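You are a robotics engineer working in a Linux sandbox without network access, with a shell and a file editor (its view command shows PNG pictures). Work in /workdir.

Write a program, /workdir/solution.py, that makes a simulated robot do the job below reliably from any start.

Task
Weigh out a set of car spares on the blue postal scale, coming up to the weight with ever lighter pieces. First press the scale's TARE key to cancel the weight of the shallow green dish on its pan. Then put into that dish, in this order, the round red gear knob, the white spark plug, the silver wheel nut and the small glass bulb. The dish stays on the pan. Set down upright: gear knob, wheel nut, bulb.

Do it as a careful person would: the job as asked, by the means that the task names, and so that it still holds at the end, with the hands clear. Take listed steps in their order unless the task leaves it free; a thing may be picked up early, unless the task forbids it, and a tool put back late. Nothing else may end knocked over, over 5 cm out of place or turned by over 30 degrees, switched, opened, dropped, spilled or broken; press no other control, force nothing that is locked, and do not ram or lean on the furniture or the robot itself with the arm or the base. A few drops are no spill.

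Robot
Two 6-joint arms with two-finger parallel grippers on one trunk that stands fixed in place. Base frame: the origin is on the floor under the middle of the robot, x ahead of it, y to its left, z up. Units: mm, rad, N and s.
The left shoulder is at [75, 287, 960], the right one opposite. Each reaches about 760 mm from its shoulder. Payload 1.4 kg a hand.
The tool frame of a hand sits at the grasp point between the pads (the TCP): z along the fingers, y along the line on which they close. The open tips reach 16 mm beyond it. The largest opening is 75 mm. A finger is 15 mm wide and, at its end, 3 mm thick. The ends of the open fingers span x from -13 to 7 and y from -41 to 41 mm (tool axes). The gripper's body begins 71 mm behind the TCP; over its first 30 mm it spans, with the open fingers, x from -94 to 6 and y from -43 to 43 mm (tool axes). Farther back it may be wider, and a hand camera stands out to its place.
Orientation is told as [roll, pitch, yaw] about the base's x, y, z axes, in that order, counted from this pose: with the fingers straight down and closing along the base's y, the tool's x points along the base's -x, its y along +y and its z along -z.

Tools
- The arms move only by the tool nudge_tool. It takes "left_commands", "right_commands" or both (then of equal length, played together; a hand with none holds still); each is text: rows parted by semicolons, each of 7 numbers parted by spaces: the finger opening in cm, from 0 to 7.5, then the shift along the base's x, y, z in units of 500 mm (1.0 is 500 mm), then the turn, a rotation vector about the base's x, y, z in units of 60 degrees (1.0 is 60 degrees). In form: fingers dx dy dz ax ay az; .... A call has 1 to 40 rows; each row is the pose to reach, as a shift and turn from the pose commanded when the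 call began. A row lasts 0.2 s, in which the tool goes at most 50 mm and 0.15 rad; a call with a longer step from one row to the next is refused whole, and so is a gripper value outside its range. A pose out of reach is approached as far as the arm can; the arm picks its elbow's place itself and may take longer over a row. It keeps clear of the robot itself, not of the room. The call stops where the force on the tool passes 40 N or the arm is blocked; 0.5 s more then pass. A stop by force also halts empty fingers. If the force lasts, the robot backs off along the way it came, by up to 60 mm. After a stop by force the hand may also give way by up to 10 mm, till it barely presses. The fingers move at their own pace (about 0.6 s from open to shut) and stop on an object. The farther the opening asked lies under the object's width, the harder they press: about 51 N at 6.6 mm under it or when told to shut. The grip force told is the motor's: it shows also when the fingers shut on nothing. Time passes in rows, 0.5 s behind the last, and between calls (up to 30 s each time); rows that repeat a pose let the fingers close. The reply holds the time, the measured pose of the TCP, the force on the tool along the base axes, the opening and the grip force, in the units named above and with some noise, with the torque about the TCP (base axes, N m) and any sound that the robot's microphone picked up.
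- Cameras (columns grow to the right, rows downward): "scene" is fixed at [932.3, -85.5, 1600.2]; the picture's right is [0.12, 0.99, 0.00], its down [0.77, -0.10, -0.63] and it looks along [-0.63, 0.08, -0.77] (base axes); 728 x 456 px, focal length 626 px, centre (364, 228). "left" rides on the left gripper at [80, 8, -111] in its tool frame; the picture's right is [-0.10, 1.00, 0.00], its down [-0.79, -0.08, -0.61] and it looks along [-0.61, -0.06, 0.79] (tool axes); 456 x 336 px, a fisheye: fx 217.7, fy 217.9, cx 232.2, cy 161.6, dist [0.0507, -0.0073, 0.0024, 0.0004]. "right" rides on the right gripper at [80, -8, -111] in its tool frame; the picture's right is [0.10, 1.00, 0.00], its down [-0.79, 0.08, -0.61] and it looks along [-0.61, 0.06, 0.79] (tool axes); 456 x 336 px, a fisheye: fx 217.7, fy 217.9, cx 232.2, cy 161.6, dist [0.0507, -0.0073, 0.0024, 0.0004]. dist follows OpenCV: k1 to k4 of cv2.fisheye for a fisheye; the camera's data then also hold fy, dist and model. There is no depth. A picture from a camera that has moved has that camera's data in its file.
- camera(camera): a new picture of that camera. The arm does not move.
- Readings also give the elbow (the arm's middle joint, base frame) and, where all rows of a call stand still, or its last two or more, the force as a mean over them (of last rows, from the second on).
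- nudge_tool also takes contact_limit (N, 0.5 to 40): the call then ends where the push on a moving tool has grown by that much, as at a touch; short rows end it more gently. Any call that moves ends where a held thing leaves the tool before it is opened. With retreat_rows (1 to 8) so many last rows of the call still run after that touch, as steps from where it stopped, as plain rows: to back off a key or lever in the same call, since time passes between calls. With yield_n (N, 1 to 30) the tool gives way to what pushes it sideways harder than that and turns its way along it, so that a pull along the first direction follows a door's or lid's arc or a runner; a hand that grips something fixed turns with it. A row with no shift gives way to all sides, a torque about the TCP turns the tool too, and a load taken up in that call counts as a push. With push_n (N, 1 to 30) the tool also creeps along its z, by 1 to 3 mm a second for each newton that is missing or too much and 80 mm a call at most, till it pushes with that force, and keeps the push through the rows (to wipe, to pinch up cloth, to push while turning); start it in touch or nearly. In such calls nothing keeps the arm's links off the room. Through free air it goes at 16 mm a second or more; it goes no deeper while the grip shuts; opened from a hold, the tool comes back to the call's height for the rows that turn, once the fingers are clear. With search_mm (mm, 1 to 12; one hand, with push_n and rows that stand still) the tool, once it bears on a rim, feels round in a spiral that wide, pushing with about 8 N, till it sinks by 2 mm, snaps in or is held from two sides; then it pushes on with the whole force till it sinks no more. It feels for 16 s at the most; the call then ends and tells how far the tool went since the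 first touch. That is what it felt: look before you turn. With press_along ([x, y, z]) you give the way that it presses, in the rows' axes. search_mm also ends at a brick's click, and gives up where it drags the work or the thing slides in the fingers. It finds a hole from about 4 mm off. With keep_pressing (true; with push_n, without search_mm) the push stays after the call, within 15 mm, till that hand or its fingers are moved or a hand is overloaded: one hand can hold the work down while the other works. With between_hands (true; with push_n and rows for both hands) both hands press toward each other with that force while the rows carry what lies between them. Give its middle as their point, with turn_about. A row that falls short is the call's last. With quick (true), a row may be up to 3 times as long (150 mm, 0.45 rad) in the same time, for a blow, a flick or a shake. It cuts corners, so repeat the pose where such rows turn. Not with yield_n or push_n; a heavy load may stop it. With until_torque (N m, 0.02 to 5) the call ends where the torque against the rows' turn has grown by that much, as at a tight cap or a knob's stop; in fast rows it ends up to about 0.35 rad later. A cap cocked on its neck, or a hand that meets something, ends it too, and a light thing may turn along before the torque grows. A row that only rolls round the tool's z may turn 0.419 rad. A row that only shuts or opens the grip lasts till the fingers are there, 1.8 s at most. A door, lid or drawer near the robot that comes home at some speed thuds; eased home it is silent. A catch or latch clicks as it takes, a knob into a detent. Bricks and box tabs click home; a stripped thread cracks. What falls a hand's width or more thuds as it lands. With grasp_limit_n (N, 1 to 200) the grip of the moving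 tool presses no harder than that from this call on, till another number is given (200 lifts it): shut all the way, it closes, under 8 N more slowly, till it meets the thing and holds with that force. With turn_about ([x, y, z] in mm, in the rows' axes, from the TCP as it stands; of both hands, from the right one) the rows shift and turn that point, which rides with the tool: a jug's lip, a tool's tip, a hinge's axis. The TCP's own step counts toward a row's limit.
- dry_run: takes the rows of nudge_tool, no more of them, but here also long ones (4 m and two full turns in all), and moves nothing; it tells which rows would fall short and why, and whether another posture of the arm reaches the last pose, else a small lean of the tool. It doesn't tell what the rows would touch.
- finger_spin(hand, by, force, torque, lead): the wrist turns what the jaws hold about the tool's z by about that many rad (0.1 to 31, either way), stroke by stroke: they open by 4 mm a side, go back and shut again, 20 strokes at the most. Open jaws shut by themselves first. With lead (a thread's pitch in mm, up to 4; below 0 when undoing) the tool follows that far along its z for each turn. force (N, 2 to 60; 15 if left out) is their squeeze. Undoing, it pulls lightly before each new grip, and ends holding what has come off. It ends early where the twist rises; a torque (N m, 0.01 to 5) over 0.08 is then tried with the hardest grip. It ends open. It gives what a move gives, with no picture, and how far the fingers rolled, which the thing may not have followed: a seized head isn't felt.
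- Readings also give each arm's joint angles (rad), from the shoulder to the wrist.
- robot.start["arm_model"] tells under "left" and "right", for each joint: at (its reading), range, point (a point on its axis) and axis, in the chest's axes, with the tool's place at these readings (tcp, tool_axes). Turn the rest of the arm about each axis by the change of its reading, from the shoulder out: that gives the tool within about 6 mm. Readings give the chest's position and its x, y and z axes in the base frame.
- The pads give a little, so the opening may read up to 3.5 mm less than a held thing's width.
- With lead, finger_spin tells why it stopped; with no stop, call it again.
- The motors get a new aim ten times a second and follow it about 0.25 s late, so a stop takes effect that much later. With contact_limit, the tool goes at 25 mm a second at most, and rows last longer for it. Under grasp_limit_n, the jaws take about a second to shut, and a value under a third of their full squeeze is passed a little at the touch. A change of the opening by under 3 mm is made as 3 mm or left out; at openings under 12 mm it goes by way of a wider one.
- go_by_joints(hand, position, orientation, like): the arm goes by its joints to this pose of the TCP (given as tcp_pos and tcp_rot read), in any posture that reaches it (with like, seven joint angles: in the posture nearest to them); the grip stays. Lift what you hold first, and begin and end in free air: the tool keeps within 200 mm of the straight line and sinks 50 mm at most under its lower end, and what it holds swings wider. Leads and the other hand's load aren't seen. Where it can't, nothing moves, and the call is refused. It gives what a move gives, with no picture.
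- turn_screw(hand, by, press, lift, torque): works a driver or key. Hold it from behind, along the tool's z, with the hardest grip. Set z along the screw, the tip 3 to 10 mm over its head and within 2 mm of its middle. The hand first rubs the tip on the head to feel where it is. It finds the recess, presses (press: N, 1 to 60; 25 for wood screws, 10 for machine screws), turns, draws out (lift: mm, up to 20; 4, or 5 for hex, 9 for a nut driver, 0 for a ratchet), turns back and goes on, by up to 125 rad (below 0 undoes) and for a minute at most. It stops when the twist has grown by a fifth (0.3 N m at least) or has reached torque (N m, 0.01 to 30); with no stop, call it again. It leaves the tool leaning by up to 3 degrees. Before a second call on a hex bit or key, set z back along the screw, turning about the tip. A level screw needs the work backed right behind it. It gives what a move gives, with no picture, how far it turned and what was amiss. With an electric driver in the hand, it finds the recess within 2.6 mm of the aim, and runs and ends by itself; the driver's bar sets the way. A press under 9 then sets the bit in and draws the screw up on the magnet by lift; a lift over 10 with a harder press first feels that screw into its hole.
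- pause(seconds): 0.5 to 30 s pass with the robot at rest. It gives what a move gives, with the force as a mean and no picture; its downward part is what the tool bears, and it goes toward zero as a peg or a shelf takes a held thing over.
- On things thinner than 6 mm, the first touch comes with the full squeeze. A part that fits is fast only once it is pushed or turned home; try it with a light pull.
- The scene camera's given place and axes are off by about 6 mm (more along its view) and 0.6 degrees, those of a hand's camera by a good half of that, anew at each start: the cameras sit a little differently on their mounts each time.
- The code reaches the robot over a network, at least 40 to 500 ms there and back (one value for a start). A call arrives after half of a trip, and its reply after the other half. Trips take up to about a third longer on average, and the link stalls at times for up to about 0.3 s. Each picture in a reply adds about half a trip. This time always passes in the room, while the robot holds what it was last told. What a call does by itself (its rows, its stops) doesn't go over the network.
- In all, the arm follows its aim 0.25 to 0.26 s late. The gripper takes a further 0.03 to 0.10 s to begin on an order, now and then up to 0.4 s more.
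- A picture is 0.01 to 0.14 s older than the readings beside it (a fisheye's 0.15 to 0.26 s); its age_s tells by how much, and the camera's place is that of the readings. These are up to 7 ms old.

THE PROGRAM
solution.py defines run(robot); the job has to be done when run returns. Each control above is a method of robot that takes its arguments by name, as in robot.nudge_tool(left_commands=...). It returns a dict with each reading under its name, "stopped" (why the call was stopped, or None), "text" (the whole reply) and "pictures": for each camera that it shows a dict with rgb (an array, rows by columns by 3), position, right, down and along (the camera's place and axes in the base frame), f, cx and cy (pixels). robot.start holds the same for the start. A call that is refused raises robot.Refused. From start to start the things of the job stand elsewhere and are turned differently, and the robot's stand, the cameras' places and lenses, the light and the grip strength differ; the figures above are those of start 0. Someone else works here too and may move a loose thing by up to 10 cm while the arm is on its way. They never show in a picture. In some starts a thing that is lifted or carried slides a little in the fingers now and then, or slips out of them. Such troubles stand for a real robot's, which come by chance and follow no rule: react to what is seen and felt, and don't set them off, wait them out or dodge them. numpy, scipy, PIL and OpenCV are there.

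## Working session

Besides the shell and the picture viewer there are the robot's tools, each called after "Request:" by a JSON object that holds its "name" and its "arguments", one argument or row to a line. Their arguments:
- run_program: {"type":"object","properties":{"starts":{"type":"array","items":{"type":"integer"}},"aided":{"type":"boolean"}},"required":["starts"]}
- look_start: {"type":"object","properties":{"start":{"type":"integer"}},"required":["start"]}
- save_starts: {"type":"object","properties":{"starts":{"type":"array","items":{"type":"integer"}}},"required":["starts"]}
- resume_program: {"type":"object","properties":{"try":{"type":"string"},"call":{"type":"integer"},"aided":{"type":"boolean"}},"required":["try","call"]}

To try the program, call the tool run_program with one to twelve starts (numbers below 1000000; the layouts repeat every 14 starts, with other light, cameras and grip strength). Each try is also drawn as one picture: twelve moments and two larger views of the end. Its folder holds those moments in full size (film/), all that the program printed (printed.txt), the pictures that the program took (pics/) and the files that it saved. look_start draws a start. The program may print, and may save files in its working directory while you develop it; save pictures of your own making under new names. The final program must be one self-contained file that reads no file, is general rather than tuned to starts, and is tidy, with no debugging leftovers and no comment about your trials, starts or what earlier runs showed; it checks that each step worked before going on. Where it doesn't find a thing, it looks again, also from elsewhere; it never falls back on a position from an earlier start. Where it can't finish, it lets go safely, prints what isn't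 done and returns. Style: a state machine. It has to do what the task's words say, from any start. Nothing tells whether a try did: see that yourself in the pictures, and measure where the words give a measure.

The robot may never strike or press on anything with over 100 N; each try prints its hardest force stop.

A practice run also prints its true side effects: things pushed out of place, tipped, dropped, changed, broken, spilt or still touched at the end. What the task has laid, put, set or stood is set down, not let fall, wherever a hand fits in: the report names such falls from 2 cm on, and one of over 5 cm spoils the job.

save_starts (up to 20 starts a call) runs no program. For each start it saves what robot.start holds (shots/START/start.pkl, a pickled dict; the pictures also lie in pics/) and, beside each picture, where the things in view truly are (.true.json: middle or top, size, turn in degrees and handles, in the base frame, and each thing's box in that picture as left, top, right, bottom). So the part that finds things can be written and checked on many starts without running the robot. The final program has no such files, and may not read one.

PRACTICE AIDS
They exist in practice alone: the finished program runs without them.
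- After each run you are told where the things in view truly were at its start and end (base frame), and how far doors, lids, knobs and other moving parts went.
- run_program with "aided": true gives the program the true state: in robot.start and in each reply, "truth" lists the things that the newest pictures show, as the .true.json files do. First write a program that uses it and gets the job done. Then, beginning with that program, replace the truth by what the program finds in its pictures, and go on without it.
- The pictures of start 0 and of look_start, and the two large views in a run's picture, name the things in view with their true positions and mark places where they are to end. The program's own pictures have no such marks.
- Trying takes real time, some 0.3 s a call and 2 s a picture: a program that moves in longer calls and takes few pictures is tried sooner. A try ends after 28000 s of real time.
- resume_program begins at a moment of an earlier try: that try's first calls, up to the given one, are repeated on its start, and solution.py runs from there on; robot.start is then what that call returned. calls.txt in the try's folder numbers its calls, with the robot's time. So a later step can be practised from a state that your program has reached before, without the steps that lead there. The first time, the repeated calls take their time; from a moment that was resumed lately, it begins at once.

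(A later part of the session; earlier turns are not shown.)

View /workdir/runs/043_start312/film.png

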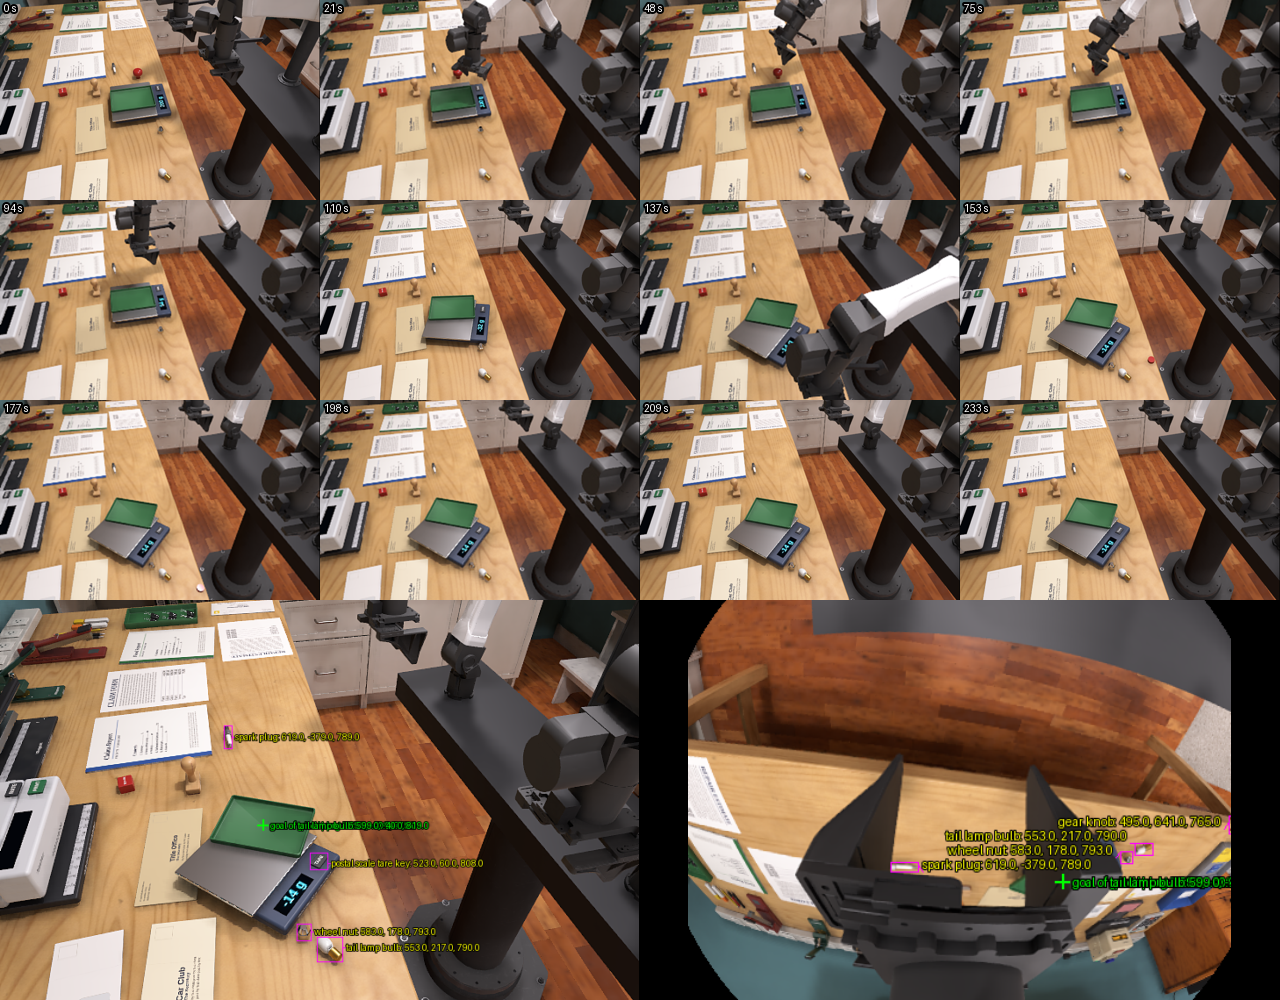

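```bash
cd /workdir && cat dev/calls.py; python3 dev/calls.py '043*312' 'range(28,56)'
```

```text
"""calls.py run range : readings by call"""
exec(open('dev/lib.py').read())
run=glob.glob(f'runs/{sys.argv[1]}')[0]; log=pickle.load(open(run+'/log.pkl','rb'))
sel=eval(sys.argv[2]); n=0
for name,kw,r in log:
    if name in('nudge_tool','camera','pause'): n+=1
    if n not in sel: continue
    if name=='state': print('--',kw['name'],kw['kind'])
    if name=='nudge_tool':
        side='left' if 'left_commands' in kw else 'right'; rows=np.array([[float(v) for v in x.split()] for x in kw[side+'_commands'].split(';')])
        print(n,f"t={r['t']:.1f}",side[0],len(rows),'rows',rows[-1,1:4]*500,'pos',np.array(r[side+'_tcp_pos']),'F',np.array(r[side+'_force']),'w',r[side+'_gripper_width'],r[side+'_gripper_force'],{k:v for k,v in kw.items() if 'comm' not in k} or '',r['stopped'] or '')
    if name=='fix': print('    fix',kw['ok'],'dish' if kw['dish'] else kw['kind'],kw['pose'][0],'hand',kw['hand'][0],'off',kw['offset'],'tw',kw['twist']/DEG,'sd',kw['sd'][:3])
    fix True gear knob [ 521.7 -287.3  810. ] hand [ 519.6 -288.3  809. ] off [-3.3 -1.1  2. ] tw [-2.8 -0.6 -0.3] sd [3.6 3.5 0.5]
-- close gear knob
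29 t=68.0 r 3 rows [0. 0. 0.] pos [ 522.4 -286.6  806.1] F [1.6 0.2 0.5] w 43.1 16.2 {'grasp_limit_n': 20} 
-- aim gear knob
-- carry gear knob
30 t=74.8 r 5 rows [10.3  0.5 32.4] pos [ 527.2 -286.9  825. ] F [ 6.2  0.  -3.2] w 43.1 16.4  
31 t=77.6 r 9 rows [54.7 57.4 29.3] pos [ 585.6 -229.8  866.1] F [-3.7 -1.9 -1.3] w 52.1 0.0  
32 t=81.8 r 2 rows [0. 0. 0.] pos [ 585.6 -229.9  866.1] F [-4.7 -1.6  0.2] w 0.0 22.6  
-- recover gear knob
33 t=83.4 r 4 rows [ 4.4  0.7 29.2] pos [ 589.1 -229.3  884.6] F [-0.3 -0.6 -2.6] w 0.0 22.7  
-- survey gear knob
34 t=87.3 r 15 rows [-368.   -60.6  110.5] pos [ 226.6 -289.  1005. ] F [0.8 0.6 1.3] w 0.0 22.6  
-- plan gear knob
-- seek gear knob
36 t=94.5 r 15 rows [247.2  45.1 -94.7] pos [ 468.6 -244.2  912.3] F [-5.9 -1.6 -2.1] w 75.0 0.1  
-- survey gear knob
38 t=98.8 r 15 rows [-250.3  -45.8   90.6] pos [ 224.  -289.8 1000.6] F [1.  0.9 0.5] w 75.0 0.1  
-- plan gear knob
-- seek gear knob
40 t=105.6 r 15 rows [162.9 -14.8 -49.4] pos [ 380.5 -301.9  952. ] F [-5.   0.8 -1.7] w 75.0 0.1  
-- survey gear knob
42 t=109.8 r 15 rows [-160.4   15.8   49.1] pos [ 227.  -290.3 1000.8] F [ 2.9 -1.3  1.5] w 75.0 0.0  
-- plan gear knob
-- seek gear knob
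44 t=116.2 r 15 rows [238.4 177.7 -61.1] pos [ 460.4 -111.8  941.5] F [-1.8  0.1 -1.2] w 75.0 0.1  
-- survey gear knob
46 t=120.5 r 15 rows [-239.5 -177.9   61. ] pos [ 224.8 -288.6 1000.4] F [3.  0.1 1.6] w 75.0 0.1  
-- plan gear knob
-- seek gear knob
48 t=126.8 l 15 rows [ 259.9 -261.4  -83.9] pos [479.3  31.4 920.3] F [-3.5  2.4  0. ] w 75.0 0.1  
    fix True dish [597.2 -47.3 820. ] hand [469.6  19.4 917.4] off [ -9.7 -12.   -2.9] tw [-2.8 -0.2 -0.9] sd [1.3 1.4 1.1]
50 t=129.3 l 3 rows [0. 0. 0.] pos [480.1  31.1 919.8] F [-5.9  3.3 -1.8] w 0.0 35.3  
51 t=133.2 l 15 rows [ 1.1 17.3 11.7] pos [481.3  45.4 923.3] F [-0.1  0.9 -1. ] w 0.0 35.1  
    fix False dish [597.2 -47.3 820. ] hand [471.3  34.1 920.7] off [-10.  -11.3  -2.6] tw [-2.8 -0.2 -0.9] sd [1.3 1.4 1.1]
53 t=137.4 l 15 rows [ 68.7 302.   -0.3] pos [550.6 348.2 923.2] F [4.4 0.6 0.4] w 74.2 0.1  
-- survey gear knob
55 t=141.7 l 15 rows [-329.7  -58.6   73.3] pos [ 223.5  290.5 1002. ] F [ 2.7 -0.1  2. ] w 74.2 0.0  
```

```bash
cd /workdir && cat dev/show.py; H=300 python3 dev/show.py '043*312' '[35,37,39,41,43,45]' 3 1
```

```text
"""show.py run first last [cols] [scale] : hand pictures with the fitted outlines"""
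exec(open('dev/lib.py').read())
run=glob.glob(f'runs/{sys.argv[1]}')[0]; log=pickle.load(open(run+'/log.pkl','rb'))
sel=eval(sys.argv[2]); cols=int(sys.argv[3]) if len(sys.argv)>3 else 4; z=float(sys.argv[4]) if len(sys.argv)>4 else 1
K={k.name:k for k in SPARES}; ims=[]; n=0; state=''
for i,(name,kw,r) in enumerate(log):
    if name=='state': state=kw['name']
    if name in('nudge_tool','camera','pause'): n+=1
    if name!='camera' or n not in sel: continue
    v=View(r['pictures'][kw['camera']]); im=cv2.resize(v.rgb.astype(np.uint8),(int(456*z),int(336*z)),interpolation=cv2.INTER_CUBIC); lab=f'{n} {state}'
    fx=[]
    for l in log[i+1:]:
        if l[0]!='fix': break
        fx.append(l[1])
    lab+=' '+' '.join('%.2f'%f.get('share',0) for f in fx)
    for f in fx[-1:]:
        pieces=[DISH,DISPLAY] if f['dish'] else K[f['kind']].pieces; P=Pose(*f['pose']); C=Pose(*f['cam'])
        for a,b in (v.project(P.place(outline(v,C,pieces,P)[0]),C)+.5)*z:
            if 0<=a<456*z-1 and 0<=b<336*z-1: im[int(b),int(a)]=(0,255,255) if f['ok'] else (255,0,255)
    cv2.putText(im,lab,(2,12),0,0.45,(0,0,0),3);cv2.putText(im,lab,(2,12),0,0.45,(255,255,0),1)
    ims.append(im if kw['camera']=='scene' and 0 else im[:int(float(os.environ.get('H',240))*z)] if kw['camera']!='scene' else cv2.resize(v.rgb.astype(np.uint8),(int(456*z),int(float(os.environ.get('H',240))*z))))
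sheet(ims,cols)
```

View /workdir/pics/m.png

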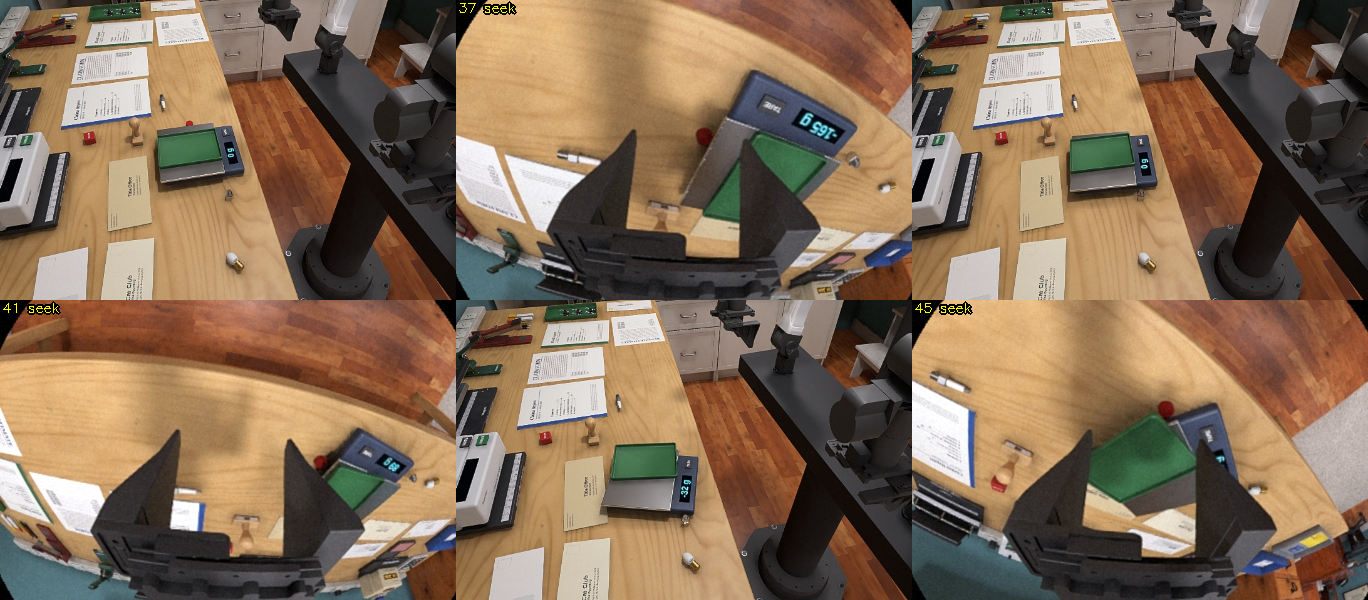

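```bash
cd /workdir && cat src/b_world.py src/d_plan.py
```

```text
# ---------------------------------------------------------------- what is where

class Desk:
    """What is known of the scale and the spares, and how pictures add to it."""

    def __init__(self):
        self.dish = None
        self.base = np.zeros(3)     # where the robot stands, as the scene camera measures places
        self.bare = None        # places where the table is free
        self.things = {}        # the pose of each spare that has been found, unless it is held
        self.upset = set()      # the spares that may have fallen, or fallen over
        self.hints = {}         # where to look first for each spare that is missing
        self.misses = []        # (spare, place) where a closer look did not find it
        self.absences = Counter()   # in how many views each has been missed since it was gripped
        self.turns = Counter()  # how often each has been seen turned otherwise than before
        self.overview = None    # the scene camera's last view
        self.taken = {}         # for each spare that was gripped: its pose, and that view, before

    def level_at(self, points):
        """The height of what a thing at each of these places rests on."""
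        x, y, _ = np.moveaxis(self.dish.local(points), -1, 0)
        areas = [(0, 75, 50), (0, 88, 63), (0, 86, 101), (-28, 113, 86)]
        return np.select([(abs(x - middle) < half_x) & (abs(y) < half_y)
                          for middle, half_x, half_y in areas], [DISH_FLOOR, RIM, PAN, DECK], TABLE)

    def at_rest(self, kind, seen):
        """A spare's pose, with the height and the tilt at which it rests there."""
        tilt, height = kind.rest(seen)
        place = np.r_[seen.p[:2], self.level_at(seen.p) + height]
        return Pose(place, attitude(kind.yaw(seen), tilt))

    def in_place(self, kind, pose):
        ends = self.dish.local(pose.place(np.outer(kind.ends, UP)))
        return kind.right_way_up(pose) and (np.abs(ends[:, :2]) < (82, 54)).all()

    def past_scale(self, view):
        """For each pixel: 1 if it looks past the scale, else 0."""
        return np.float32(~np.any([view.cover(self.dish.place(part)) for part in SCALE], 0))

    def guesses(self, view, kind, level, near, reach):
        """Where the colours suggest a spare on a level."""
        def allowed(points):
            x, y, _ = np.moveaxis(self.dish.local(points), -1, 0)
            return ((self.level_at(points) == level) & (abs(y) < 560)
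                    & (x > -210) & (x < (400 if kind in self.upset else 190))
                    & (near is None or norm((points - near)[..., :2]) < reach))

        if level == TABLE and kind is not KNOB:
            view = view.only(self.past_scale(view))
        return search(view, kind, level, allowed)

    def find(self, view, kind, near=None, reach=None):
        """Seek a spare, all over a view or within reach of a place.

        Returns the pose that the view shows and the one at which it must rest, or None.
        """
        known, upset = self.things.get(kind), kind in self.upset
        guesses = [known] if known and view.visible(known.p) else []
        for level in (TABLE, DISH_FLOOR, *LEDGES)[:None if upset else 1 + (kind in self.taken)]:
            guesses += self.guesses(view, kind, level, near, reach)
        best, highest = None, 0.43 if view.fisheye and not upset else 0.39
        if upset and not known:
            # The longer it stays lost, the fainter the likenesses that are followed up.
            highest = max(0.46 - 0.01 * self.absences[kind], 0.43 if view.fisheye else 0.36)
            self.absences[kind] += 1
        for guess in guesses:
            if known and min(known.R[2, 2], guess.R[2, 2]) > 0.8:
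                guess = Pose(guess.p, known.R)
            for seen, score in fit_resting(view, kind, guess, upset):
                height = self.level_at(guess.p) + kind.rest(seen)[1]
                pose = self.at_rest(kind, Pose(view.on_level(view.project(seen.p), height), seen.R))
                score += self.credit(kind, Pose(guess.p, pose.R))
                score -= 0.15 * blandness(view, kind, seen) if upset else 0
                if score > highest:
                    best, highest = (seen, pose), score
        return best

    def credit(self, kind, pose):
        """How much all that was seen before speaks for a spare being at this pose."""
        known, credit = self.things.get(kind), -0.05 * (self.level_at(pose.p) in LEDGES)
        if not known:
            misses = sum(other is kind and norm(p - pose.p) < 25 for other, p in self.misses)
            return credit - 0.03 * min(misses, 4)
        # Where views disagree on how it is turned, the one that is the surest wins in the end.
        turned = 0.04 * (1 + self.turns[kind]) * (pose.R[:, 2] @ known.R[:, 2] < 0.9)
        return credit + 0.08 - max(turned, 0.12 * ramp(norm(pose.p - known.p), 15, 45))

    def lose(self, kind):
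        """Take note that a spare is not where it was thought to be."""
        self.hints[kind], self.turns[kind] = self.things.pop(kind).p, 0
        self.misses.append((kind, self.hints[kind]))

    def take(self, kind):
        """Take note that a spare has been gripped; returns where it was."""
        self.taken[kind] = self.things[kind], self.overview
        self.turns[kind] = self.absences[kind] = 0
        return self.things.pop(kind)

    def narrowed(self, view, kind):
        """For a spare that got lost: the view of its old place and of what has changed since."""
        if kind in self.things or kind not in self.taken:
            return view
        pose, earlier = self.taken[kind]
        mask = view.changes(earlier)
        mask[view.cover(self.dish.place(DISPLAY[1]), 6)] = 0
        old_place = view.cover(pose.place(kind.points), 6)
        mask = np.where(old_place, np.maximum(view.maps["metal"], mask / 2), mask)
        view = view.only(mask)
        view.maps["metal"] = mask
        return view

    def survey(self, view):
        """Bring what is known up to date by a view of the whole desk."""
        dish = locate_dish(view, self.dish)
        if dish and (self.dish is None or norm(dish.p - self.dish.p) > 12):
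            self.dish = dish
        if self.dish is None:
            return
        x, y = grid(np.arange(-170, 71, 40), np.arange(-360, 361, 60))
        spots = self.dish.place(np.c_[x, y, np.full(len(x), TABLE - DISH_FLOOR)])
        all_round = spots[:, None] + lathe([(0, 25), (0, 50)], 12)
        self.bare = spots[np.all((view.look_up("ground", all_round, 0) > 0.5)
                                 & (self.level_at(all_round) == TABLE), 1)]
        self.overview, past_scale = view, self.past_scale(view)
        for kind in (KNOB, PLUG, BULB, NUT):
            known = self.things.get(kind)
            if known and known.p[2] < DECK and not sample(past_scale, view.project(known.p)):
                continue
            if sighting := self.find(self.narrowed(view, kind), kind):
                seen, pose = sighting
                view.hide(kind, seen, 2)
                # What a hand's camera has seen from close by is the more exact.
                if (not known or norm(pose.p - known.p) > 15 + kind.berth
                        or kind.right_way_up(known) and not kind.right_way_up(pose)):
                    self.things[kind] = pose


# ---------------------------------------------------------------- keeping clear

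UNFIT = 100.0       # a plan that costs this much is not to be carried out
RUN_IN = 14.0       # how far short of a hemmed-in spare the fingers come down
RUN_OUT = 50.0      # and how far they draw it out


def box_gap(spheres, boxes):
    """The least gap between each set of spheres and boxes given as (pose, half sizes, margin)."""
    gap = np.full(spheres.shape[:-2], 99.0)
    for pose, half, margin in boxes:
        x, y, z = np.moveaxis(np.abs(pose.local(spheres[..., :3])) - half, -1, 0)
        distance = (np.sqrt(sum(np.maximum(beyond, 0) ** 2 for beyond in (x, y, z)))
                    + np.minimum(np.maximum(np.maximum(x, y), z), 0))
        gap = np.minimum(gap, (distance - spheres[..., 3]).min(-1) - margin)
    return gap


def bottom(spheres):
    return (spheres[..., 2] - spheres[..., 3]).min(-1)


def carried(spheres, p, R):
    """Spheres that are given in the tool's frame, for each of many poses of the tool."""
    centres = spheres[:, :3] @ R.transpose(0, 2, 1) + p[:, None]
    return np.concatenate([centres, np.broadcast_to(spheres[:, 3:], (*centres.shape[:2], 1))], -1)


def swept(spheres, arm, q):
    """Likewise, all along the swing down to each of these joint vectors."""
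    return np.concatenate([carried(spheres, *arm.forward(arm.swung(q, height))[:2])
                           for height in (54, 36, 18, 0)], 1)


def crowding(gap):
    return (np.maximum(15 - gap, 0) / 4.2) ** 3 + UNFIT * (gap < 1)


def strain(room):
    return (np.maximum(0.5 - room, 0) / 0.16) ** 3 + UNFIT * (room < 0.09)


class Surroundings:
    """What a hand has to keep clear of."""

    def __init__(self, desk, without=None):
        def box(centre, half):
            return Pose(desk.dish.place(centre), desk.dish.R), half, 0

        # For a spare that lies beside the dish, a finger may come down on the rim.
        rim = 6 * (without in desk.things and desk.level_at(desk.things[without].p) == PAN)
        self.bodies = [kind.box(pose) for kind, pose in desk.things.items() if kind is not without]
        self.scale = ([box((-28, 0, -31), (113, 86, 18)), box((0, 0, -31), (86, 101, 27))]
                      + [box((x, 0, -1), (3, 60 - rim, 9)) for x in (rim - 82, 82 - rim)]
                      + [box((0, y, -1), (85 - rim, 3, 9)) for y in (rim - 57, 57 - rim)])
        self.back_of_desk = [box((430, 0, -1), (300, 900, 45))]
        self.trunk = [(Pose(desk.base + [78, 0, 855], np.eye(3)), (135, 443, 52), 0)]

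    def gap(self, spheres, level):
        """The gaps to what stands higher than a level."""
        return box_gap(spheres, self.bodies + [(pose, half, 0) for pose, half, _ in self.scale
                                               if pose.p[2] + half[2] > level + 4])

    def room(self, spheres, margin):
        """The room that a hand on its way has, beyond this margin."""
        return np.min([self.gap(spheres, TABLE) - margin, bottom(spheres) - TABLE - margin,
                       box_gap(spheres, self.trunk) - 4, box_gap(spheres, self.back_of_desk)], 0)

    def hand_cost(self, spheres, level):
        """What speaks against working here, with the fingertips near this level."""
        body = spheres[:, -len(HAND_BODY):]
        gap = np.min([self.gap(spheres, level), box_gap(body, self.trunk), bottom(body) - level], 0)
        return crowding(gap) + 6 * ramp(box_gap(spheres, self.back_of_desk), 10, -40)

    def hidden(self, place, width, eyes, level):
        """About how much of a thing of this width is hidden from each of these eyes (0 to 1)."""
        shares = np.linspace(0.08, 0.5, 8)[:, None]
        line = np.pad(place + shares * (eyes[:, None] - place), [(0, 0), (0, 0), (0, 1)])
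        return ramp(self.gap(line, level), width / 2, 0)


def hover(arm, pose, shift, spheres, surroundings):
    """A pose that is in reach and in the clear, shifted from another as nearly as wanted."""
    out, up = grid(np.arange(-60, 46, 15), np.arange(-30, 61, 15))
    changes = np.c_[out, 0 * out, up] @ attitude(arm.outward(pose.p)).T
    p, R = pose.p + shift + changes, np.tile(pose.R, (len(changes), 1, 1))
    lack = np.maximum(-surroundings.room(carried(spheres, p, R), 22), 0)
    costs = norm(changes) + 5 * lack + 1000 * (arm.inverse(p, R)[1] < 0.07)
    return Pose(p[costs.argmin()], pose.R)


def swing_start(arm, pose, spheres, surroundings):
    """The lowest pose, on the swing down to this one, that is well in the clear."""
    p, R, _ = arm.forward(arm.swung(arm.joints_for(pose), np.arange(42, 103, 5.0)[:, None]))
    lowest = np.minimum(surroundings.room(carried(spheres, p, R), 20), 0).argmax()
    return Pose(p[lowest], R[lowest])


def route(arm, goal, spheres, surroundings, margin):
    """Joint waypoints to the goal, raised at the shoulder wherever something is in the way."""
    line = np.linspace(arm.q, arm.joints_for(goal), 15)
    rise = np.array([0, 1, 0, -1, 0, 0]) / arm.forward(line)[2][:, 2, 1:2]
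    lifts, steps = np.arange(0, 200, 8.0), np.arange(len(line))
    q = np.clip(line[:, None] + lifts[:, None] * rise[:, None], arm.low + 0.02, arm.high - 0.02)
    room = surroundings.room(carried(spheres, *arm.forward(q.reshape(-1, 6))[:2]), margin)
    room = np.minimum.accumulate(room.reshape(len(line), -1)[:, ::-1], 1)[:, ::-1]
    wanted = np.minimum(0, np.minimum(room[0, 0] + 7 * steps, room[-1, 0] + 7 * steps[::-1]))
    needed = np.minimum((room < wanted[:, None]).sum(1), len(lifts) - 1)
    needed = np.max(needed - 2 * np.maximum(np.abs(steps - steps[:, None]) - 1, 0), 1)
    return [*q[steps, needed][0 if needed[0] else 1:], *[line[-1]] * int(needed[-1] > 0)]


# ---------------------------------------------------------------- planning

@dataclass(eq=False)
class Grip:
    """A way of holding a thing."""
    arm: Arm
    opening: float
    held: Pose        # the thing's pose in the hand
    cost: float

    def hand(self, thing):
        return thing.times(self.held.inverse())


@dataclass(eq=False)
class Setting:
    """A way of setting a gripped thing down."""
    grip: Grip
    hand: Pose
    level: float
    opening: float
    cost: float = 0.0
    spot: int = 0
    body: tuple = None            # the thing's box, once it rests
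    spheres: np.ndarray = None    # round thing and hand, all the way down
    last_resort: bool = False     # whether it only puts the thing back where it came from
    way: np.ndarray = None        # the direction, if the thing is only drawn along the table

    def outcome(self):
        """The spot at which this leaves the thing and, if that lies, the way it points."""
        axis = self.hand.R @ self.grip.held.R[:, 2]
        return self.spot, None if axis[2] > 0.8 else round(bearing(axis) / (15 * DEG)) % 24


def tip_depth(R, opening):
    """How far the fingertips reach below the TCP."""
    tips = np.vstack([finger_points(0, side) for side in (-1, 1)])
    return np.max(-R[..., 2, :] @ tips.T, -1) + np.abs(R[..., 2, 1]) * opening / 2


def all_grips(arm, kind, thing, plays, twists, rolls):
    """Grips on a thing, with so much play (mm) between the open fingers, and turned so (degrees).

    The thing lies as deep between the pads as the level under it allows, and off their middle
    by as much as lets both fingers pass it on their slanting way down.
    """
    tilt, height = kind.rest(thing)
    play, twist, lean, roll = grid(plays, twists, np.arange(-5, 7) * 7.5, rolls if tilt else [0])
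    opening = kind.width + play + 2 * (kind is KNOB)
    R = tool_axes(kind.yaw(thing) + twist * DEG, lean * DEG, roll * DEG)
    x = -2.3 + 3.2 * lean * DEG
    z = (tip_depth(R, opening) + 3 * (kind is KNOB) + x * R[:, 2, 0] - height) / -R[:, 2, 2]
    slant = arm.swing_direction(thing.p) @ R
    y = (kind is not KNOB) * (25 - z) / 2 * slant[:, 1] / np.maximum(-slant[:, 2], 0.2)
    places = np.where(z[:, None] > 1, np.c_[x, y, z], [-4, 0, 1])
    axes = R.transpose(0, 2, 1) @ thing.R
    on_corners = (kind is NUT and not tilt) * (1 + np.cos(6 * twist * DEG))
    costs = (((15 - play / 2 + np.abs(y)) / 4.5) ** 3 + np.abs((lean - 8) / 17) ** 3
             + (roll / 7) ** 2 + 3 * on_corners + np.maximum(z - 9, 0) ** 2)
    square = np.abs(axes[:, 1, 2]) < (0.5 if kind is KNOB else 0.01)
    return [Grip(arm, opening[k], Pose(places[k], axes[k]), costs[k])
            for k in np.flatnonzero(square & (z < 14))]


def attitudes_for(kind, held, tilt):
    """Axes of a hand with no heading that give the held thing about this tilt, and their costs."""
    lean, roll = grid(np.arange(-38, 49), np.arange(-30, 31, 2))
    R = tool_axes(0.0, lean * DEG, roll * DEG)
    errors = np.abs(tilt_of(R @ held.R[:, 2]) - tilt) / ((20 if kind is NUT else 11) * DEG)
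    costs = 13 * errors ** 2 + (roll / 15) ** 2
    best = costs.argmin()
    fit = (roll == roll[best]) & ((lean - lean[best]) % 8 == 0) & (errors < 1)
    return R[fit], costs[fit]


def find_settings(kind, grip, tilt, spots, surroundings):
    """Ways of setting the gripped thing down, with this tilt, at these spots."""
    arm, held, opening = grip.arm, grip.held, kind.width + 14
    attitudes, costs = attitudes_for(kind, held, tilt)
    spot, pick, twist = grid(np.arange(len(spots)), np.arange(len(costs)), np.arange(-7, 8))
    if not len(spot):
        return []
    level = round(spots[0, 2])
    heading = (np.round(arm.outward(spots[spot]) / (15 * DEG)) + twist) * 15 * DEG
    R = attitude(heading) @ attitudes[pick]
    p = spots[spot] - R @ held.p
    depth = np.max(-R[:, 2] @ held.place(kind.points).T, 1)
    p[:, 2] = level + np.maximum(tip_depth(R, opening), depth)
    body = carried(kind.spheres(held), p, R)
    costs = (grip.cost + costs[pick] + (twist / 4) ** 2
             + crowding(surroundings.gap(body, level) + (3 if level > TABLE else -20)))
    q, room = arm.inverse(p, R, costs < UNFIT)
    costs += strain(room)
    kept = np.argsort(costs)[:min(500, np.sum(costs < UNFIT))]
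    if not len(kept):
        return []
    spheres = swept(np.vstack([kind.spheres(held), hand_spheres(opening)]), arm, q[kept])
    costs[kept] += surroundings.hand_cost(spheres, level)
    return [Setting(grip, Pose(p[k], R[k]), level, opening, costs[k], spot[k],
                    kind.box(Pose(p[k], R[k]).times(held)), sweep)
            for k, sweep in zip(kept, spheres) if costs[k] < UNFIT]


def cheapest(options, group_of, each=1):
    """The cheapest few options of each group, in the order of their costs."""
    kept, sizes = [], Counter()
    for option in sorted(options, key=lambda option: option.cost):
        sizes[group := group_of(option)] += 1
        kept += [option] * (sizes[group] <= each)
    return kept


def arrange(choices):
    """The setting for the first thing that also leaves the best room for those that follow.

    For each thing, in order, choices holds its settings.
    """
    plans, costs = np.zeros((1, 0), int), np.zeros(1, np.float32)
    for settings in choices:
        spheres = np.array([setting.spheres for setting in settings])
        spheres = spheres[:, bottom(spheres.transpose(1, 0, 2)) < DISH_FLOOR + 65]
        costs = costs[:, None] + np.float32([setting.cost for setting in settings])
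        for earlier, picks in zip(choices, plans.T):
            costs += np.float32([crowding(box_gap(spheres, [one.body])) for one in earlier])[picks]
        best = np.argpartition(costs, min(costs.size - 1, 10 ** 5), None)[:10 ** 5]
        plans, costs = np.c_[plans[best // len(settings)], best % len(settings)], costs.flat[best]
    return choices[0][plans[costs.argmin(), 0]]


class Planner:
    """Chooses arms, grips and places."""

    def __init__(self, desk, arms):
        self.desk, self.arms = desk, arms
        self.failed = []        # (arm, pose of its hand) for each grip that went wrong
        self.blocked = []       # the places at which the held spare could not be set down

    def key_press(self):
        """The arm and the axes of its hand for pressing the TARE key, or None."""
        key, options = self.desk.dish.place(TARE_KEY), []
        twist, lean = grid(np.arange(-45, 46, 15) * DEG, np.arange(10, 41, 5) * DEG)
        for arm in self.arms:
            R = tool_axes(arm.outward(key) + twist, lean)
            p = key - R @ FINGERTIP
            costs = (Surroundings(self.desk).hand_cost(carried(hand_spheres(0), p, R), PAN)
                     + strain(arm.inverse(p + 30 * UP, R)[1]) + twist ** 2 + (lean / 0.35) ** 2)
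            options += zip(costs, [arm] * len(R), R)
        cost, arm, R = min(options, key=lambda option: option[0])
        return (arm, R) if cost < UNFIT else None

    def misgivings(self, arm, p, R):
        """What the grips that went wrong add to the cost of these poses of a hand."""
        return sum((norm(p - pose.p) < 30) * (2 + 4 * (norm(turn_vector(R @ pose.R.T)) < 0.3))
                   for tried, pose in self.failed if tried is arm)

    def grips(self, kind):
        """The grips that can be had on a spare: the best for each way it may lie in each hand."""
        thing, surroundings = self.desk.things[kind], Surroundings(self.desk, kind)
        level, found = self.desk.level_at(thing.p), []
        for arm in self.arms:
            grips = all_grips(arm, kind, thing, plays=(30, 21, 13, 7), twists=range(0, 360, 15),
                              rolls=range(-21, 22, 7))
            hands = [grip.hand(thing) for grip in grips]
            p, R = np.array([hand.p for hand in hands]), np.array([hand.R for hand in hands])
            q, room = arm.inverse(p, R)
            costs = (strain(room) + 0.4 * q[:, 5] ** 2 + [grip.cost for grip in grips]
                     + 20 * surroundings.hidden(thing.p, kind.width, p + R @ arm.mount.p, level))
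            lifted = kind.spheres(thing.shifted(20 * arm.swing_direction(thing.p)))
            snagging = min(crowding(box_gap(lifted, surroundings.scale)), 40) * (level == TABLE)
            costs += snagging + self.misgivings(arm, p, R)
            for opening in {grip.opening for grip in grips}:
                alike = np.array([grip.opening == opening for grip in grips]) & (costs < UNFIT)
                if alike.any():
                    spheres = swept(hand_spheres(opening), arm, q[alike])
                    costs[alike] += surroundings.hand_cost(spheres, level)
            found += [replace(grip, cost=cost) for grip, cost in zip(grips, costs) if cost < UNFIT]
        return cheapest(found, lambda grip: (grip.arm, *np.round(10 * grip.held.R[:, 2])))

    def way_out(self, kind):
        """The direction in which a spare on the table gets most freely to a bare spot."""
        thing = self.desk.things[kind]
        shifts = (self.desk.bare - thing.p) * [1, 1, 0]
        spheres = np.array([np.vstack([kind.spheres(thing.shifted(far * way))
                                       for far in (15, 30, RUN_OUT)]) for way in unit(shifts)])
        gaps = Surroundings(self.desk, kind).gap(spheres, TABLE)
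        return unit(shifts[np.argmax(gaps - norm(shifts) / 40)])

    def slides(self, kind):
        """Ways of pinching a spare on the table anyhow, and drawing it into the open."""
        thing, surroundings = self.desk.things[kind], Surroundings(self.desk, kind)
        if self.desk.level_at(thing.p) > TABLE or not len(self.desk.bare):
            return
        along, short, heading, lean = grid(np.arange(-45, 23, 13) if kind is PLUG else [0], (0, 5),
                                           np.arange(0, 360, 10), np.arange(-5, 7) * 7.5)
        way, R = self.way_out(kind), tool_axes(heading * DEG, lean * DEG)
        p = thing.place(np.outer(along, UP)) + np.outer(short, way)
        p -= R @ ([-6, 0, -3] if kind is KNOB else [-1, 0, 8])
        p[:, 2] = TABLE + tip_depth(R, 0) + 1
        endwise = (R[:, :, 1] @ thing.R[:, 2]) ** 6 * (60 if kind is PLUG else 4)
        for arm, opening in product(self.arms, (50, OPEN)):
            spheres, (q, room) = hand_spheres(opening), arm.inverse(p + RUN_IN * way, R)
            fingers = np.concatenate([carried(spheres[:4 * len(FINGER)], p + far * way, R)
                                      for far in (0, RUN_IN)], 1)
            costs = (strain(np.minimum(room, arm.inverse(p + RUN_OUT * way, R, room > 0)[1]))
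                     + surroundings.hand_cost(swept(spheres, arm, q), TABLE)
                     + crowding(surroundings.gap(carried(spheres, p, R), TABLE) + 7)
                     + crowding(box_gap(fingers, [kind.box(thing)]) + kind.berth + 3)
                     + short + endwise + (lean / 30) ** 2 + self.misgivings(arm, p, R))
            hand = Pose(p[costs.argmin()], R[costs.argmin()])
            grip = Grip(arm, opening, hand.inverse().times(thing), costs.min())
            yield Setting(grip, hand.shifted(RUN_OUT * way), TABLE, opening, grip.cost, way=way)

    def unblocked(self, spots):
        return np.array([spot for spot in spots
                         if all(norm((spot - place)[:2]) > 13 for place in self.blocked)])

    def into_dish(self, kind, grips):
        """The best few settings with these grips for each spot of the dish, cheapest first."""
        x, y = grid(np.arange(-55, 56, 10), np.arange(-30, 31, 6))
        spots = self.unblocked(self.desk.dish.place(np.c_[x, y, 0 * x]))
        surroundings = Surroundings(self.desk, kind)
        found = [setting for grip in grips
                 for setting in find_settings(kind, grip, kind.rests[0][0], spots, surroundings)]
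        unlike = cheapest(found, lambda one: (one.spot, round(bearing(one.hand.R[:, 1]) / 0.26)))
        return cheapest([one for one in unlike if one.cost < unlike[0].cost + 18],
                        lambda one: one.spot, 1 if kind is KNOB else 4)

    def by_way_of_table(self, kind, grips):
        """Settings on the table from which new grips lead into the dish, with their whole costs."""
        settings = partial(find_settings, kind, spots=self.unblocked(self.desk.bare),
                           surroundings=Surroundings(self.desk, kind))
        for tilt, _ in kind.rests:
            firsts = [setting for grip in grips[:40] for setting in settings(grip, tilt)]
            onward = {}
            for arm in self.arms if firsts else ():
                ahead = Pose(arm.pivots[0] + [450, 0, 0], attitude(0.0, tilt))
                for grip in all_grips(arm, kind, ahead, [30], (0, 180) if tilt else [30], [0]):
                    last = self.into_dish(kind, [replace(grip, cost=0.0)])
                    # What has tipped beyond the level takes more than one grip to right.
                    rest = last[0].cost if last else 25 * tilt if tilt > 95 * DEG else UNFIT
                    for second in settings(grip, tilt) if rest < UNFIT else ():
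                        onward[second.outcome()] = min(onward.get(second.outcome(), UNFIT),
                                                       second.cost + rest)
            yield from (replace(first, cost=first.cost + onward[first.outcome()] + 10)
                        for first in firsts if first.outcome() in onward)

    def choose(self, kind, grips, later):
        """The best setting with one of these grips, mindful of the spares to follow, or None."""
        direct = self.into_dish(kind, grips)
        if not direct or direct[0].cost > grips[0].cost + 20:
            detour = min(self.by_way_of_table(kind, grips) if grips else (),
                         key=lambda setting: setting.cost, default=None)
            if not direct or detour and detour.cost < direct[0].cost:
                return detour
        others = [self.into_dish(other, self.grips(other)[:8])
                  for other in later if other in self.desk.things]
        return arrange([direct, *filter(None, others)])
```

```bash
cd /workdir && cat src/a_shapes.py; dev/tr.sh 043_start318 | tail -22
```

```text
"""Tare the postal scale, then set knob, plug, nut and bulb into the dish on its pan.

Units are mm, rad and N. A thing's own z is its axis; lying things have it level.
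"""
from collections import Counter
from copy import copy
from dataclasses import dataclass, replace
from functools import partial
from itertools import product

import cv2
import numpy as np
from scipy.spatial.transform import Rotation

DEG = np.pi / 180
UP = np.array([0.0, 0.0, 1.0])
TOOL_DOWN = np.diag([-1.0, 1.0, -1.0])
TABLE = 780.0


# ---------------------------------------------------------------- geometry

def turn(vector):
    return Rotation.from_rotvec(vector).as_matrix()


def turn_vector(matrix):
    return Rotation.from_matrix(matrix).as_rotvec()


def turn_about(axis, angle):
    return turn(np.multiply.outer(angle, axis))


def attitude(yaw, tilt=0.0):
    """Axes of a thing whose own z is tilted from the vertical toward yaw."""
    return turn_about(UP, yaw) @ turn_about([0.0, 1.0, 0.0], tilt)


def tool_axes(heading, lean, roll=0.0):
    """Axes of a hand whose fingers lean from straight down toward heading, and to its left."""
    return attitude(heading) @ turn_about([1.0, 0.0, 0.0], roll) @ attitude(0.0, -lean) @ TOOL_DOWN


def norm(v):
    return np.linalg.norm(v, axis=-1)


def unit(v):
    return v / (norm(v)[..., None] + 1e-12)


def bearing(v):
    return np.arctan2(v[..., 1], v[..., 0])


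def tilt_of(axes):
    return np.arccos(np.clip(axes[..., 2], -1, 1))


def wrap(angle):
    return (angle + np.pi) % (2 * np.pi) - np.pi


def ramp(value, zero, one):
    return np.clip((value - zero) / (one - zero), 0, 1)


def grid(*axes):
    """All combinations of the values, as one flat array for each axis."""
    return [a.ravel() for a in np.meshgrid(*axes, indexing="ij")]


def lathe(profile, sides=20):
    angles = np.arange(sides) * 2 * np.pi / sides
    return np.array([[r * np.cos(a), r * np.sin(a), z] for z, r in profile for a in angles])


def slab(x, y, half_x, half_y, heights, corner=0.5):
    points = []
    for quarter, (sx, sy) in enumerate(((1, 1), (-1, 1), (-1, -1), (1, -1))):
        for a in np.linspace(quarter, quarter + 1, 4) * np.pi / 2:
            points += [[x + sx * (half_x - corner) + corner * np.cos(a),
                        y + sy * (half_y - corner) + corner * np.sin(a), z] for z in heights]
    return np.array(points)


def around(z, radius, degrees):
    return np.array([radius * np.cos(degrees * DEG), radius * np.sin(degrees * DEG), z])


def ring(z, radius, sides, slope=0.0):
    """The edges round a body at one height: their ends, and the normals of both faces."""
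    step = 360 // sides
    return [(around(z, radius, a), around(z, radius, a + step), around(0, 1, a + step / 2),
             around(slope, 1, a + step / 2)) for a in range(0, 360, step)]


def ribs(low, high, sides):
    """Likewise the edges along a body, between two (z, radius) pairs."""
    step, slope = 360 // sides, (low[1] - high[1]) / (high[0] - low[0])
    return [(around(*low, a), around(*high, a), around(slope, 1, a - step / 2),
             around(slope, 1, a + step / 2)) for a in range(0, 360, step)]


def dashes(edges):
    """The edges, cut into short lengths."""
    cut = []
    for start, end, *normals in edges:
        marks = np.linspace(start, end, round(norm(end - start) / 1.5) + 1)
        cut += [(a, b, *normals) for a, b in zip(marks, marks[1:])]
    return np.reshape(cut, (-1, 4, 3)).transpose(1, 0, 2)


@dataclass(eq=False)
class Pose:
    p: np.ndarray
    R: np.ndarray

    def place(self, points):
        return np.asarray(points, float) @ self.R.T + self.p

    def local(self, points):
        return (np.asarray(points, float) - self.p) @ self.R

    def times(self, other):
        return Pose(self.place(other.p), self.R @ other.R)

    def inverse(self):
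        return Pose(-self.p @ self.R, self.R.T)

    def shifted(self, shift):
        return Pose(self.p + shift, self.R)


# ---------------------------------------------------------------- the things

@dataclass(eq=False)
class Kind:
    """A spare part, measured from the point at which it is gripped."""
    name: str
    pieces: list      # (colour, convex point set) for fitting its outline
    creases: list     # the edges that show within the outline
    probes: list      # (z, radius, colour) of the cross-sections that tell it from others
    ends: tuple       # z of its two ends
    balls: list       # (z, radius) of spheres that fill its shape
    hull: tuple       # half sizes of a box between its ends, and the margin by which it stands out
    rests: list       # (tilt, height) of the ways it rests; the first is the right way up
    width: float      # between the pads
    force: float      # of the grip
    berth: float = 0  # the added room that it is given, if it topples easily

    @property
    def points(self):
        return np.vstack([points for _, points in self.pieces])

    def spheres(self, pose):
        """Rows of x, y, z and radius: its balls, and its hull's corners if these are sharp."""
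        (z, radius), (half, margin) = np.transpose(self.balls), self.hull
        corners = self.box(pose)[0].place(np.transpose(grid(*np.outer(half, (-1, 1)))))
        return np.vstack([np.c_[pose.place(np.outer(z, UP)), radius]]
                         + [np.c_[corners, np.zeros(8)]] * (margin == 0))

    def box(self, pose):
        """The room that it takes up where it rests."""
        half, margin = self.hull
        return pose.shifted(np.mean(self.ends) * pose.R[:, 2]), half, margin + self.berth

    def rest(self, pose):
        """The way of resting that this pose is nearest to."""
        return min(self.rests, key=lambda rest: abs(rest[0] - tilt_of(pose.R[:, 2])))

    def yaw(self, pose):
        return bearing(pose.R[:, 2 if self.rest(pose)[0] else 0])

    def right_way_up(self, pose):
        return self.rest(pose) is self.rests[0]


KNOB = Kind(
    "gear knob",
    [("red", lathe([(-30, 10.4), (-12, 10.8)])),
     ("red", lathe([(-17, 11.8), (-8, 20), (-4, 21.4), (0, 21.9), (4, 21.5), (8, 20.1),
                    (12, 17), (15, 11.6), (17, 5.5), (18.2, 0.5)], 28))],
    [], [], (-30, 18), [(-22, 12), (-1, 22)], ((0, 0, 5), 22),
    [(0, 30), (68 * DEG, 21.5), (103 * DEG, 21.5), (145 * DEG, 19.5)], 43, 20, 8)
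PLUG = Kind(
    "spark plug",
    [("pale", lathe([(-52.5, 2.7), (-42.5, 2.7)])), ("pale", lathe([(-42.5, 4.5), (-7.5, 6)])),
     ("pale", lathe([(-7.5, 9), (7.5, 9)], 6)), ("pale", lathe([(7.5, 6.5), (29.5, 6.5)]))],
    ribs((-7.5, 9), (7.5, 9), 6) + ring(-7.5, 9, 6) + ring(7.5, 9, 6) + ring(29.5, 6.5, 12)
    + ring(-42.5, 4.5, 12),
    [(-37, 4.7, "white"), (-25, 5.2, "white"), (-13, 5.8, "white"), (0, 9, "metal"),
     (14, 6.5, "metal"), (24, 6.5, "metal")],
    (-52.5, 29.5), [(z, 11) for z in range(-45, 23, 13)], ((9, 7.8, 41), 0),
    [(90 * DEG, 9)], 15.6, 20)
NUT = Kind(
    "wheel nut",
    [("metal", lathe([(-9, 11.5), (5.4, 11.5)], 6)), ("metal", lathe([(5.4, 11.5), (7, 10.3)], 6)),
     ("metal", lathe([(7, 9), (17, 5.4)]))],
    ribs((-9, 11.5), (5.4, 11.5), 6) + ring(-9, 11.5, 6, -99) + ring(5.4, 11.5, 6, 0.6)
    + ring(7, 10.3, 6, 0.5) + ribs((8.5, 8.5), (16, 5.8), 12) + ring(17, 5.4, 12, 99),
    [(8, 11.5, "metal"), (14, 9, "metal")],
    (-9, 17), [(0, 12), (9, 9)], ((3, 3, 6), 8.5), [(0, 9), (90 * DEG, 10)], 20, 15)
BULB = Kind(
    "bulb",
    [("brass", lathe([(-28, 7.3), (-11, 7.3)])),
     ("pale", lathe([(-11, 5), (-9, 7), (-7, 8.3), (-4, 9.6), (-1, 10.2), (3, 10.2), (7, 9.5),
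                     (11, 7.9), (14, 5.8), (16.5, 3.2), (18, 0.5)]))],
    ring(-28, 7.3, 12) + ring(-11, 7.3, 12),
    [(-24, 7.3, "brass"), (-16, 7.3, "brass"), (-2, 10, "pale"), (9, 9, "pale")],
    (-28, 18), [(z, 12.5) for z in (-19, -5, 9)], ((10.5, 9, 23), 0),
    [(90 * DEG, 10.5)], 20, 8)
SPARES = [KNOB, PLUG, NUT, BULB]

# The scale, from the middle of the dish's floor, with x pointing away from its keys.
DECK, PAN, DISH_FLOOR, RIM = TABLE + 24, TABLE + 36, TABLE + 40, TABLE + 48
LEDGES = (DECK, PAN, RIM)
DISH = ("green", slab(0, 0, 84.8, 59.9, (-4, 8), 4.3))
DISPLAY = ("dark", slab(-115.6, 25.4, 13.1, 43.1, (DECK - DISH_FLOOR,)))
SCALE = [DISH[1], slab(0, 0, 86, 101, (-8, PAN - DISH_FLOOR)),
         slab(-28, 0, 113, 86, (TABLE - DISH_FLOOR, DECK - DISH_FLOOR))]
TARE_KEY = np.array([-114.5, -55.0, -9.0])
ZERO_TEXT = 47      # "0 g" is shorter than this on the display, and the dish's weight is longer
199:plan  l h-84 l38 r-7 o41 [548. 75. 826.]>h75 l37 c30/68 at [-90. 300. -29.] 199:approach fit 0.33 201:descend fit 0.43
205:plan  r h32 l30 o41 [546. 59. 829.]>h60 l30 c5/6 at [ 5. -18. 9.] 205:approach fit None approach: the wheel nut is not where it was 208:recover 208:survey fit 0.87 fit 0.71 fit 0.62 fit 0.44
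210:plan  l SLIDE h-90 l45 o75 [552. 74. 790.]>h-90 l45 c56/56 at [-36. 137. -30.] 210:approach fit None approach: the wheel nut is not where it was 212:recover 213:survey fit 0.87 fit 0.71 fit 0.62 fit None
215:plan 215:seek fit 0.47
217:plan  l SLIDE h-70 l38 o75 [556. 104. 790.]>h-70 l38 c7/7 at [-40. 158. -30.] 217:approach fit None approach: the wheel nut is not where it was 219:recover 220:survey fit 0.88 fit 0.71 fit 0.62 fit 0.44
222:plan  l SLIDE h-90 l45 o75 [552. 74. 790.]>h-90 l45 c64/64 at [-36. 137. -30.] 222:approach fit None approach: the wheel nut is not where it was 224:recover 225:survey fit 0.87 fit 0.71 fit 0.62 fit None
227:plan 227:seek fit 0.52
229:plan  l h-30 l22 o50 [547. 63. 826.]>h-75 l22 c3/43 at [-90. 360. -28.] 229:approach fit 0.47
231:plan  l h-75 l23 o50 [548. 55. 825.]>h-15 l22 c6/7 at [-45. -12. 9.] 231:approach fit 0.46 233:descend descend: the left hand came down on something 235:recover 238:survey fit 0.88 fit 0.71 fit 0.62 fit None
240:plan  r h60 l30 o50 [549. 55. 825.]>h60 l30 c14/15 at [ 5. -18. 9.] 240:approach fit None approach: the wheel nut is not where it was 242:recover 242:survey fit 0.87 fit 0.71 fit 0.62 fit 0.39
244:plan  r h67 l-30 r7 o50 [ 362. -283. 790.]>h0 l40 c13/36 at [ -90. -300. -26.] 244:approach fit None approach: the wheel nut is not where it was 246:recover 247:survey fit 0.88 fit 0.71 fit 0.63 fit 0.44
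249:plan  l SLIDE h-90 l45 o75 [552. 74. 790.]>h-90 l45 c70/70 at [-36. 137. -30.] 249:approach fit None approach: the wheel nut is not where it was 251:recover 252:survey fit 0.87 fit 0.71 fit 0.62 fit None
254:plan 254:seek fit 0.48
256:plan  l h12 l15 o33 [566. 102. 790.]>h45 l15 c38/73 at [-90. 180. -28.] 256:approach fit 0.47
258:plan  l SLIDE h-40 l38 o75 [565. 104. 790.]>h-40 l38 c22/22 at [ 2. 186. -30.] 258:approach fit None approach: the wheel nut is not where it was 260:recover 261:survey fit 0.88 fit 0.71 fit 0.62 fit None
263:plan 263:seek fit 0.52
265:plan  l h-13 l45 o27 [566. 39. 826.]>h-75 l-38 c65/80 at [-90. 360. -30.] 265:approach fit 0.51
267:plan  l h-90 l30 o50 [561. 35. 825.]>h-15 l30 c28/29 at [-45. -12. 9.] 267:approach fit 0.41 269:descend fit 0.46 descend: the left hand came down on something 273:recover 276:survey fit 0.87 fit 0.72 fit 0.63 fit None
278:plan  l h-89 l23 o50 [557. 37. 825.]>h-15 l22 c30/30 at [-45. -12. 9.] 278:approach fit 0.46 280:descend fit 0.45 descend: the left hand came down on something 284:recover 287:survey fit 0.88 fit 0.72 fit 0.62 fit None
289:plan  l h-90 l23 o50 [557. 37. 825.]>h-15 l22 c36/36 at [-45. -12. 9.] 289:approach fit 0.46 291:descend fit 0.48 descend: the left hand came down on something 295:recover 298:survey fit 0.87 fit 0.72 fit 0.62 fit None
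300:plan  l h-89 l45 o50 [557. 37. 825.]>h-15 l37 c40/43 at [-45. -12. 10.] 300:approach fit 0.39 302:descend fit 0.49 descend: the left hand came down on something 306:recover 309:survey fit 0.87 fit 0.72 fit 0.62 fit None
311:plan Giving up: too many tries to plan for the wheel nut 311:finish Not done: wheel nut, bulb 
```

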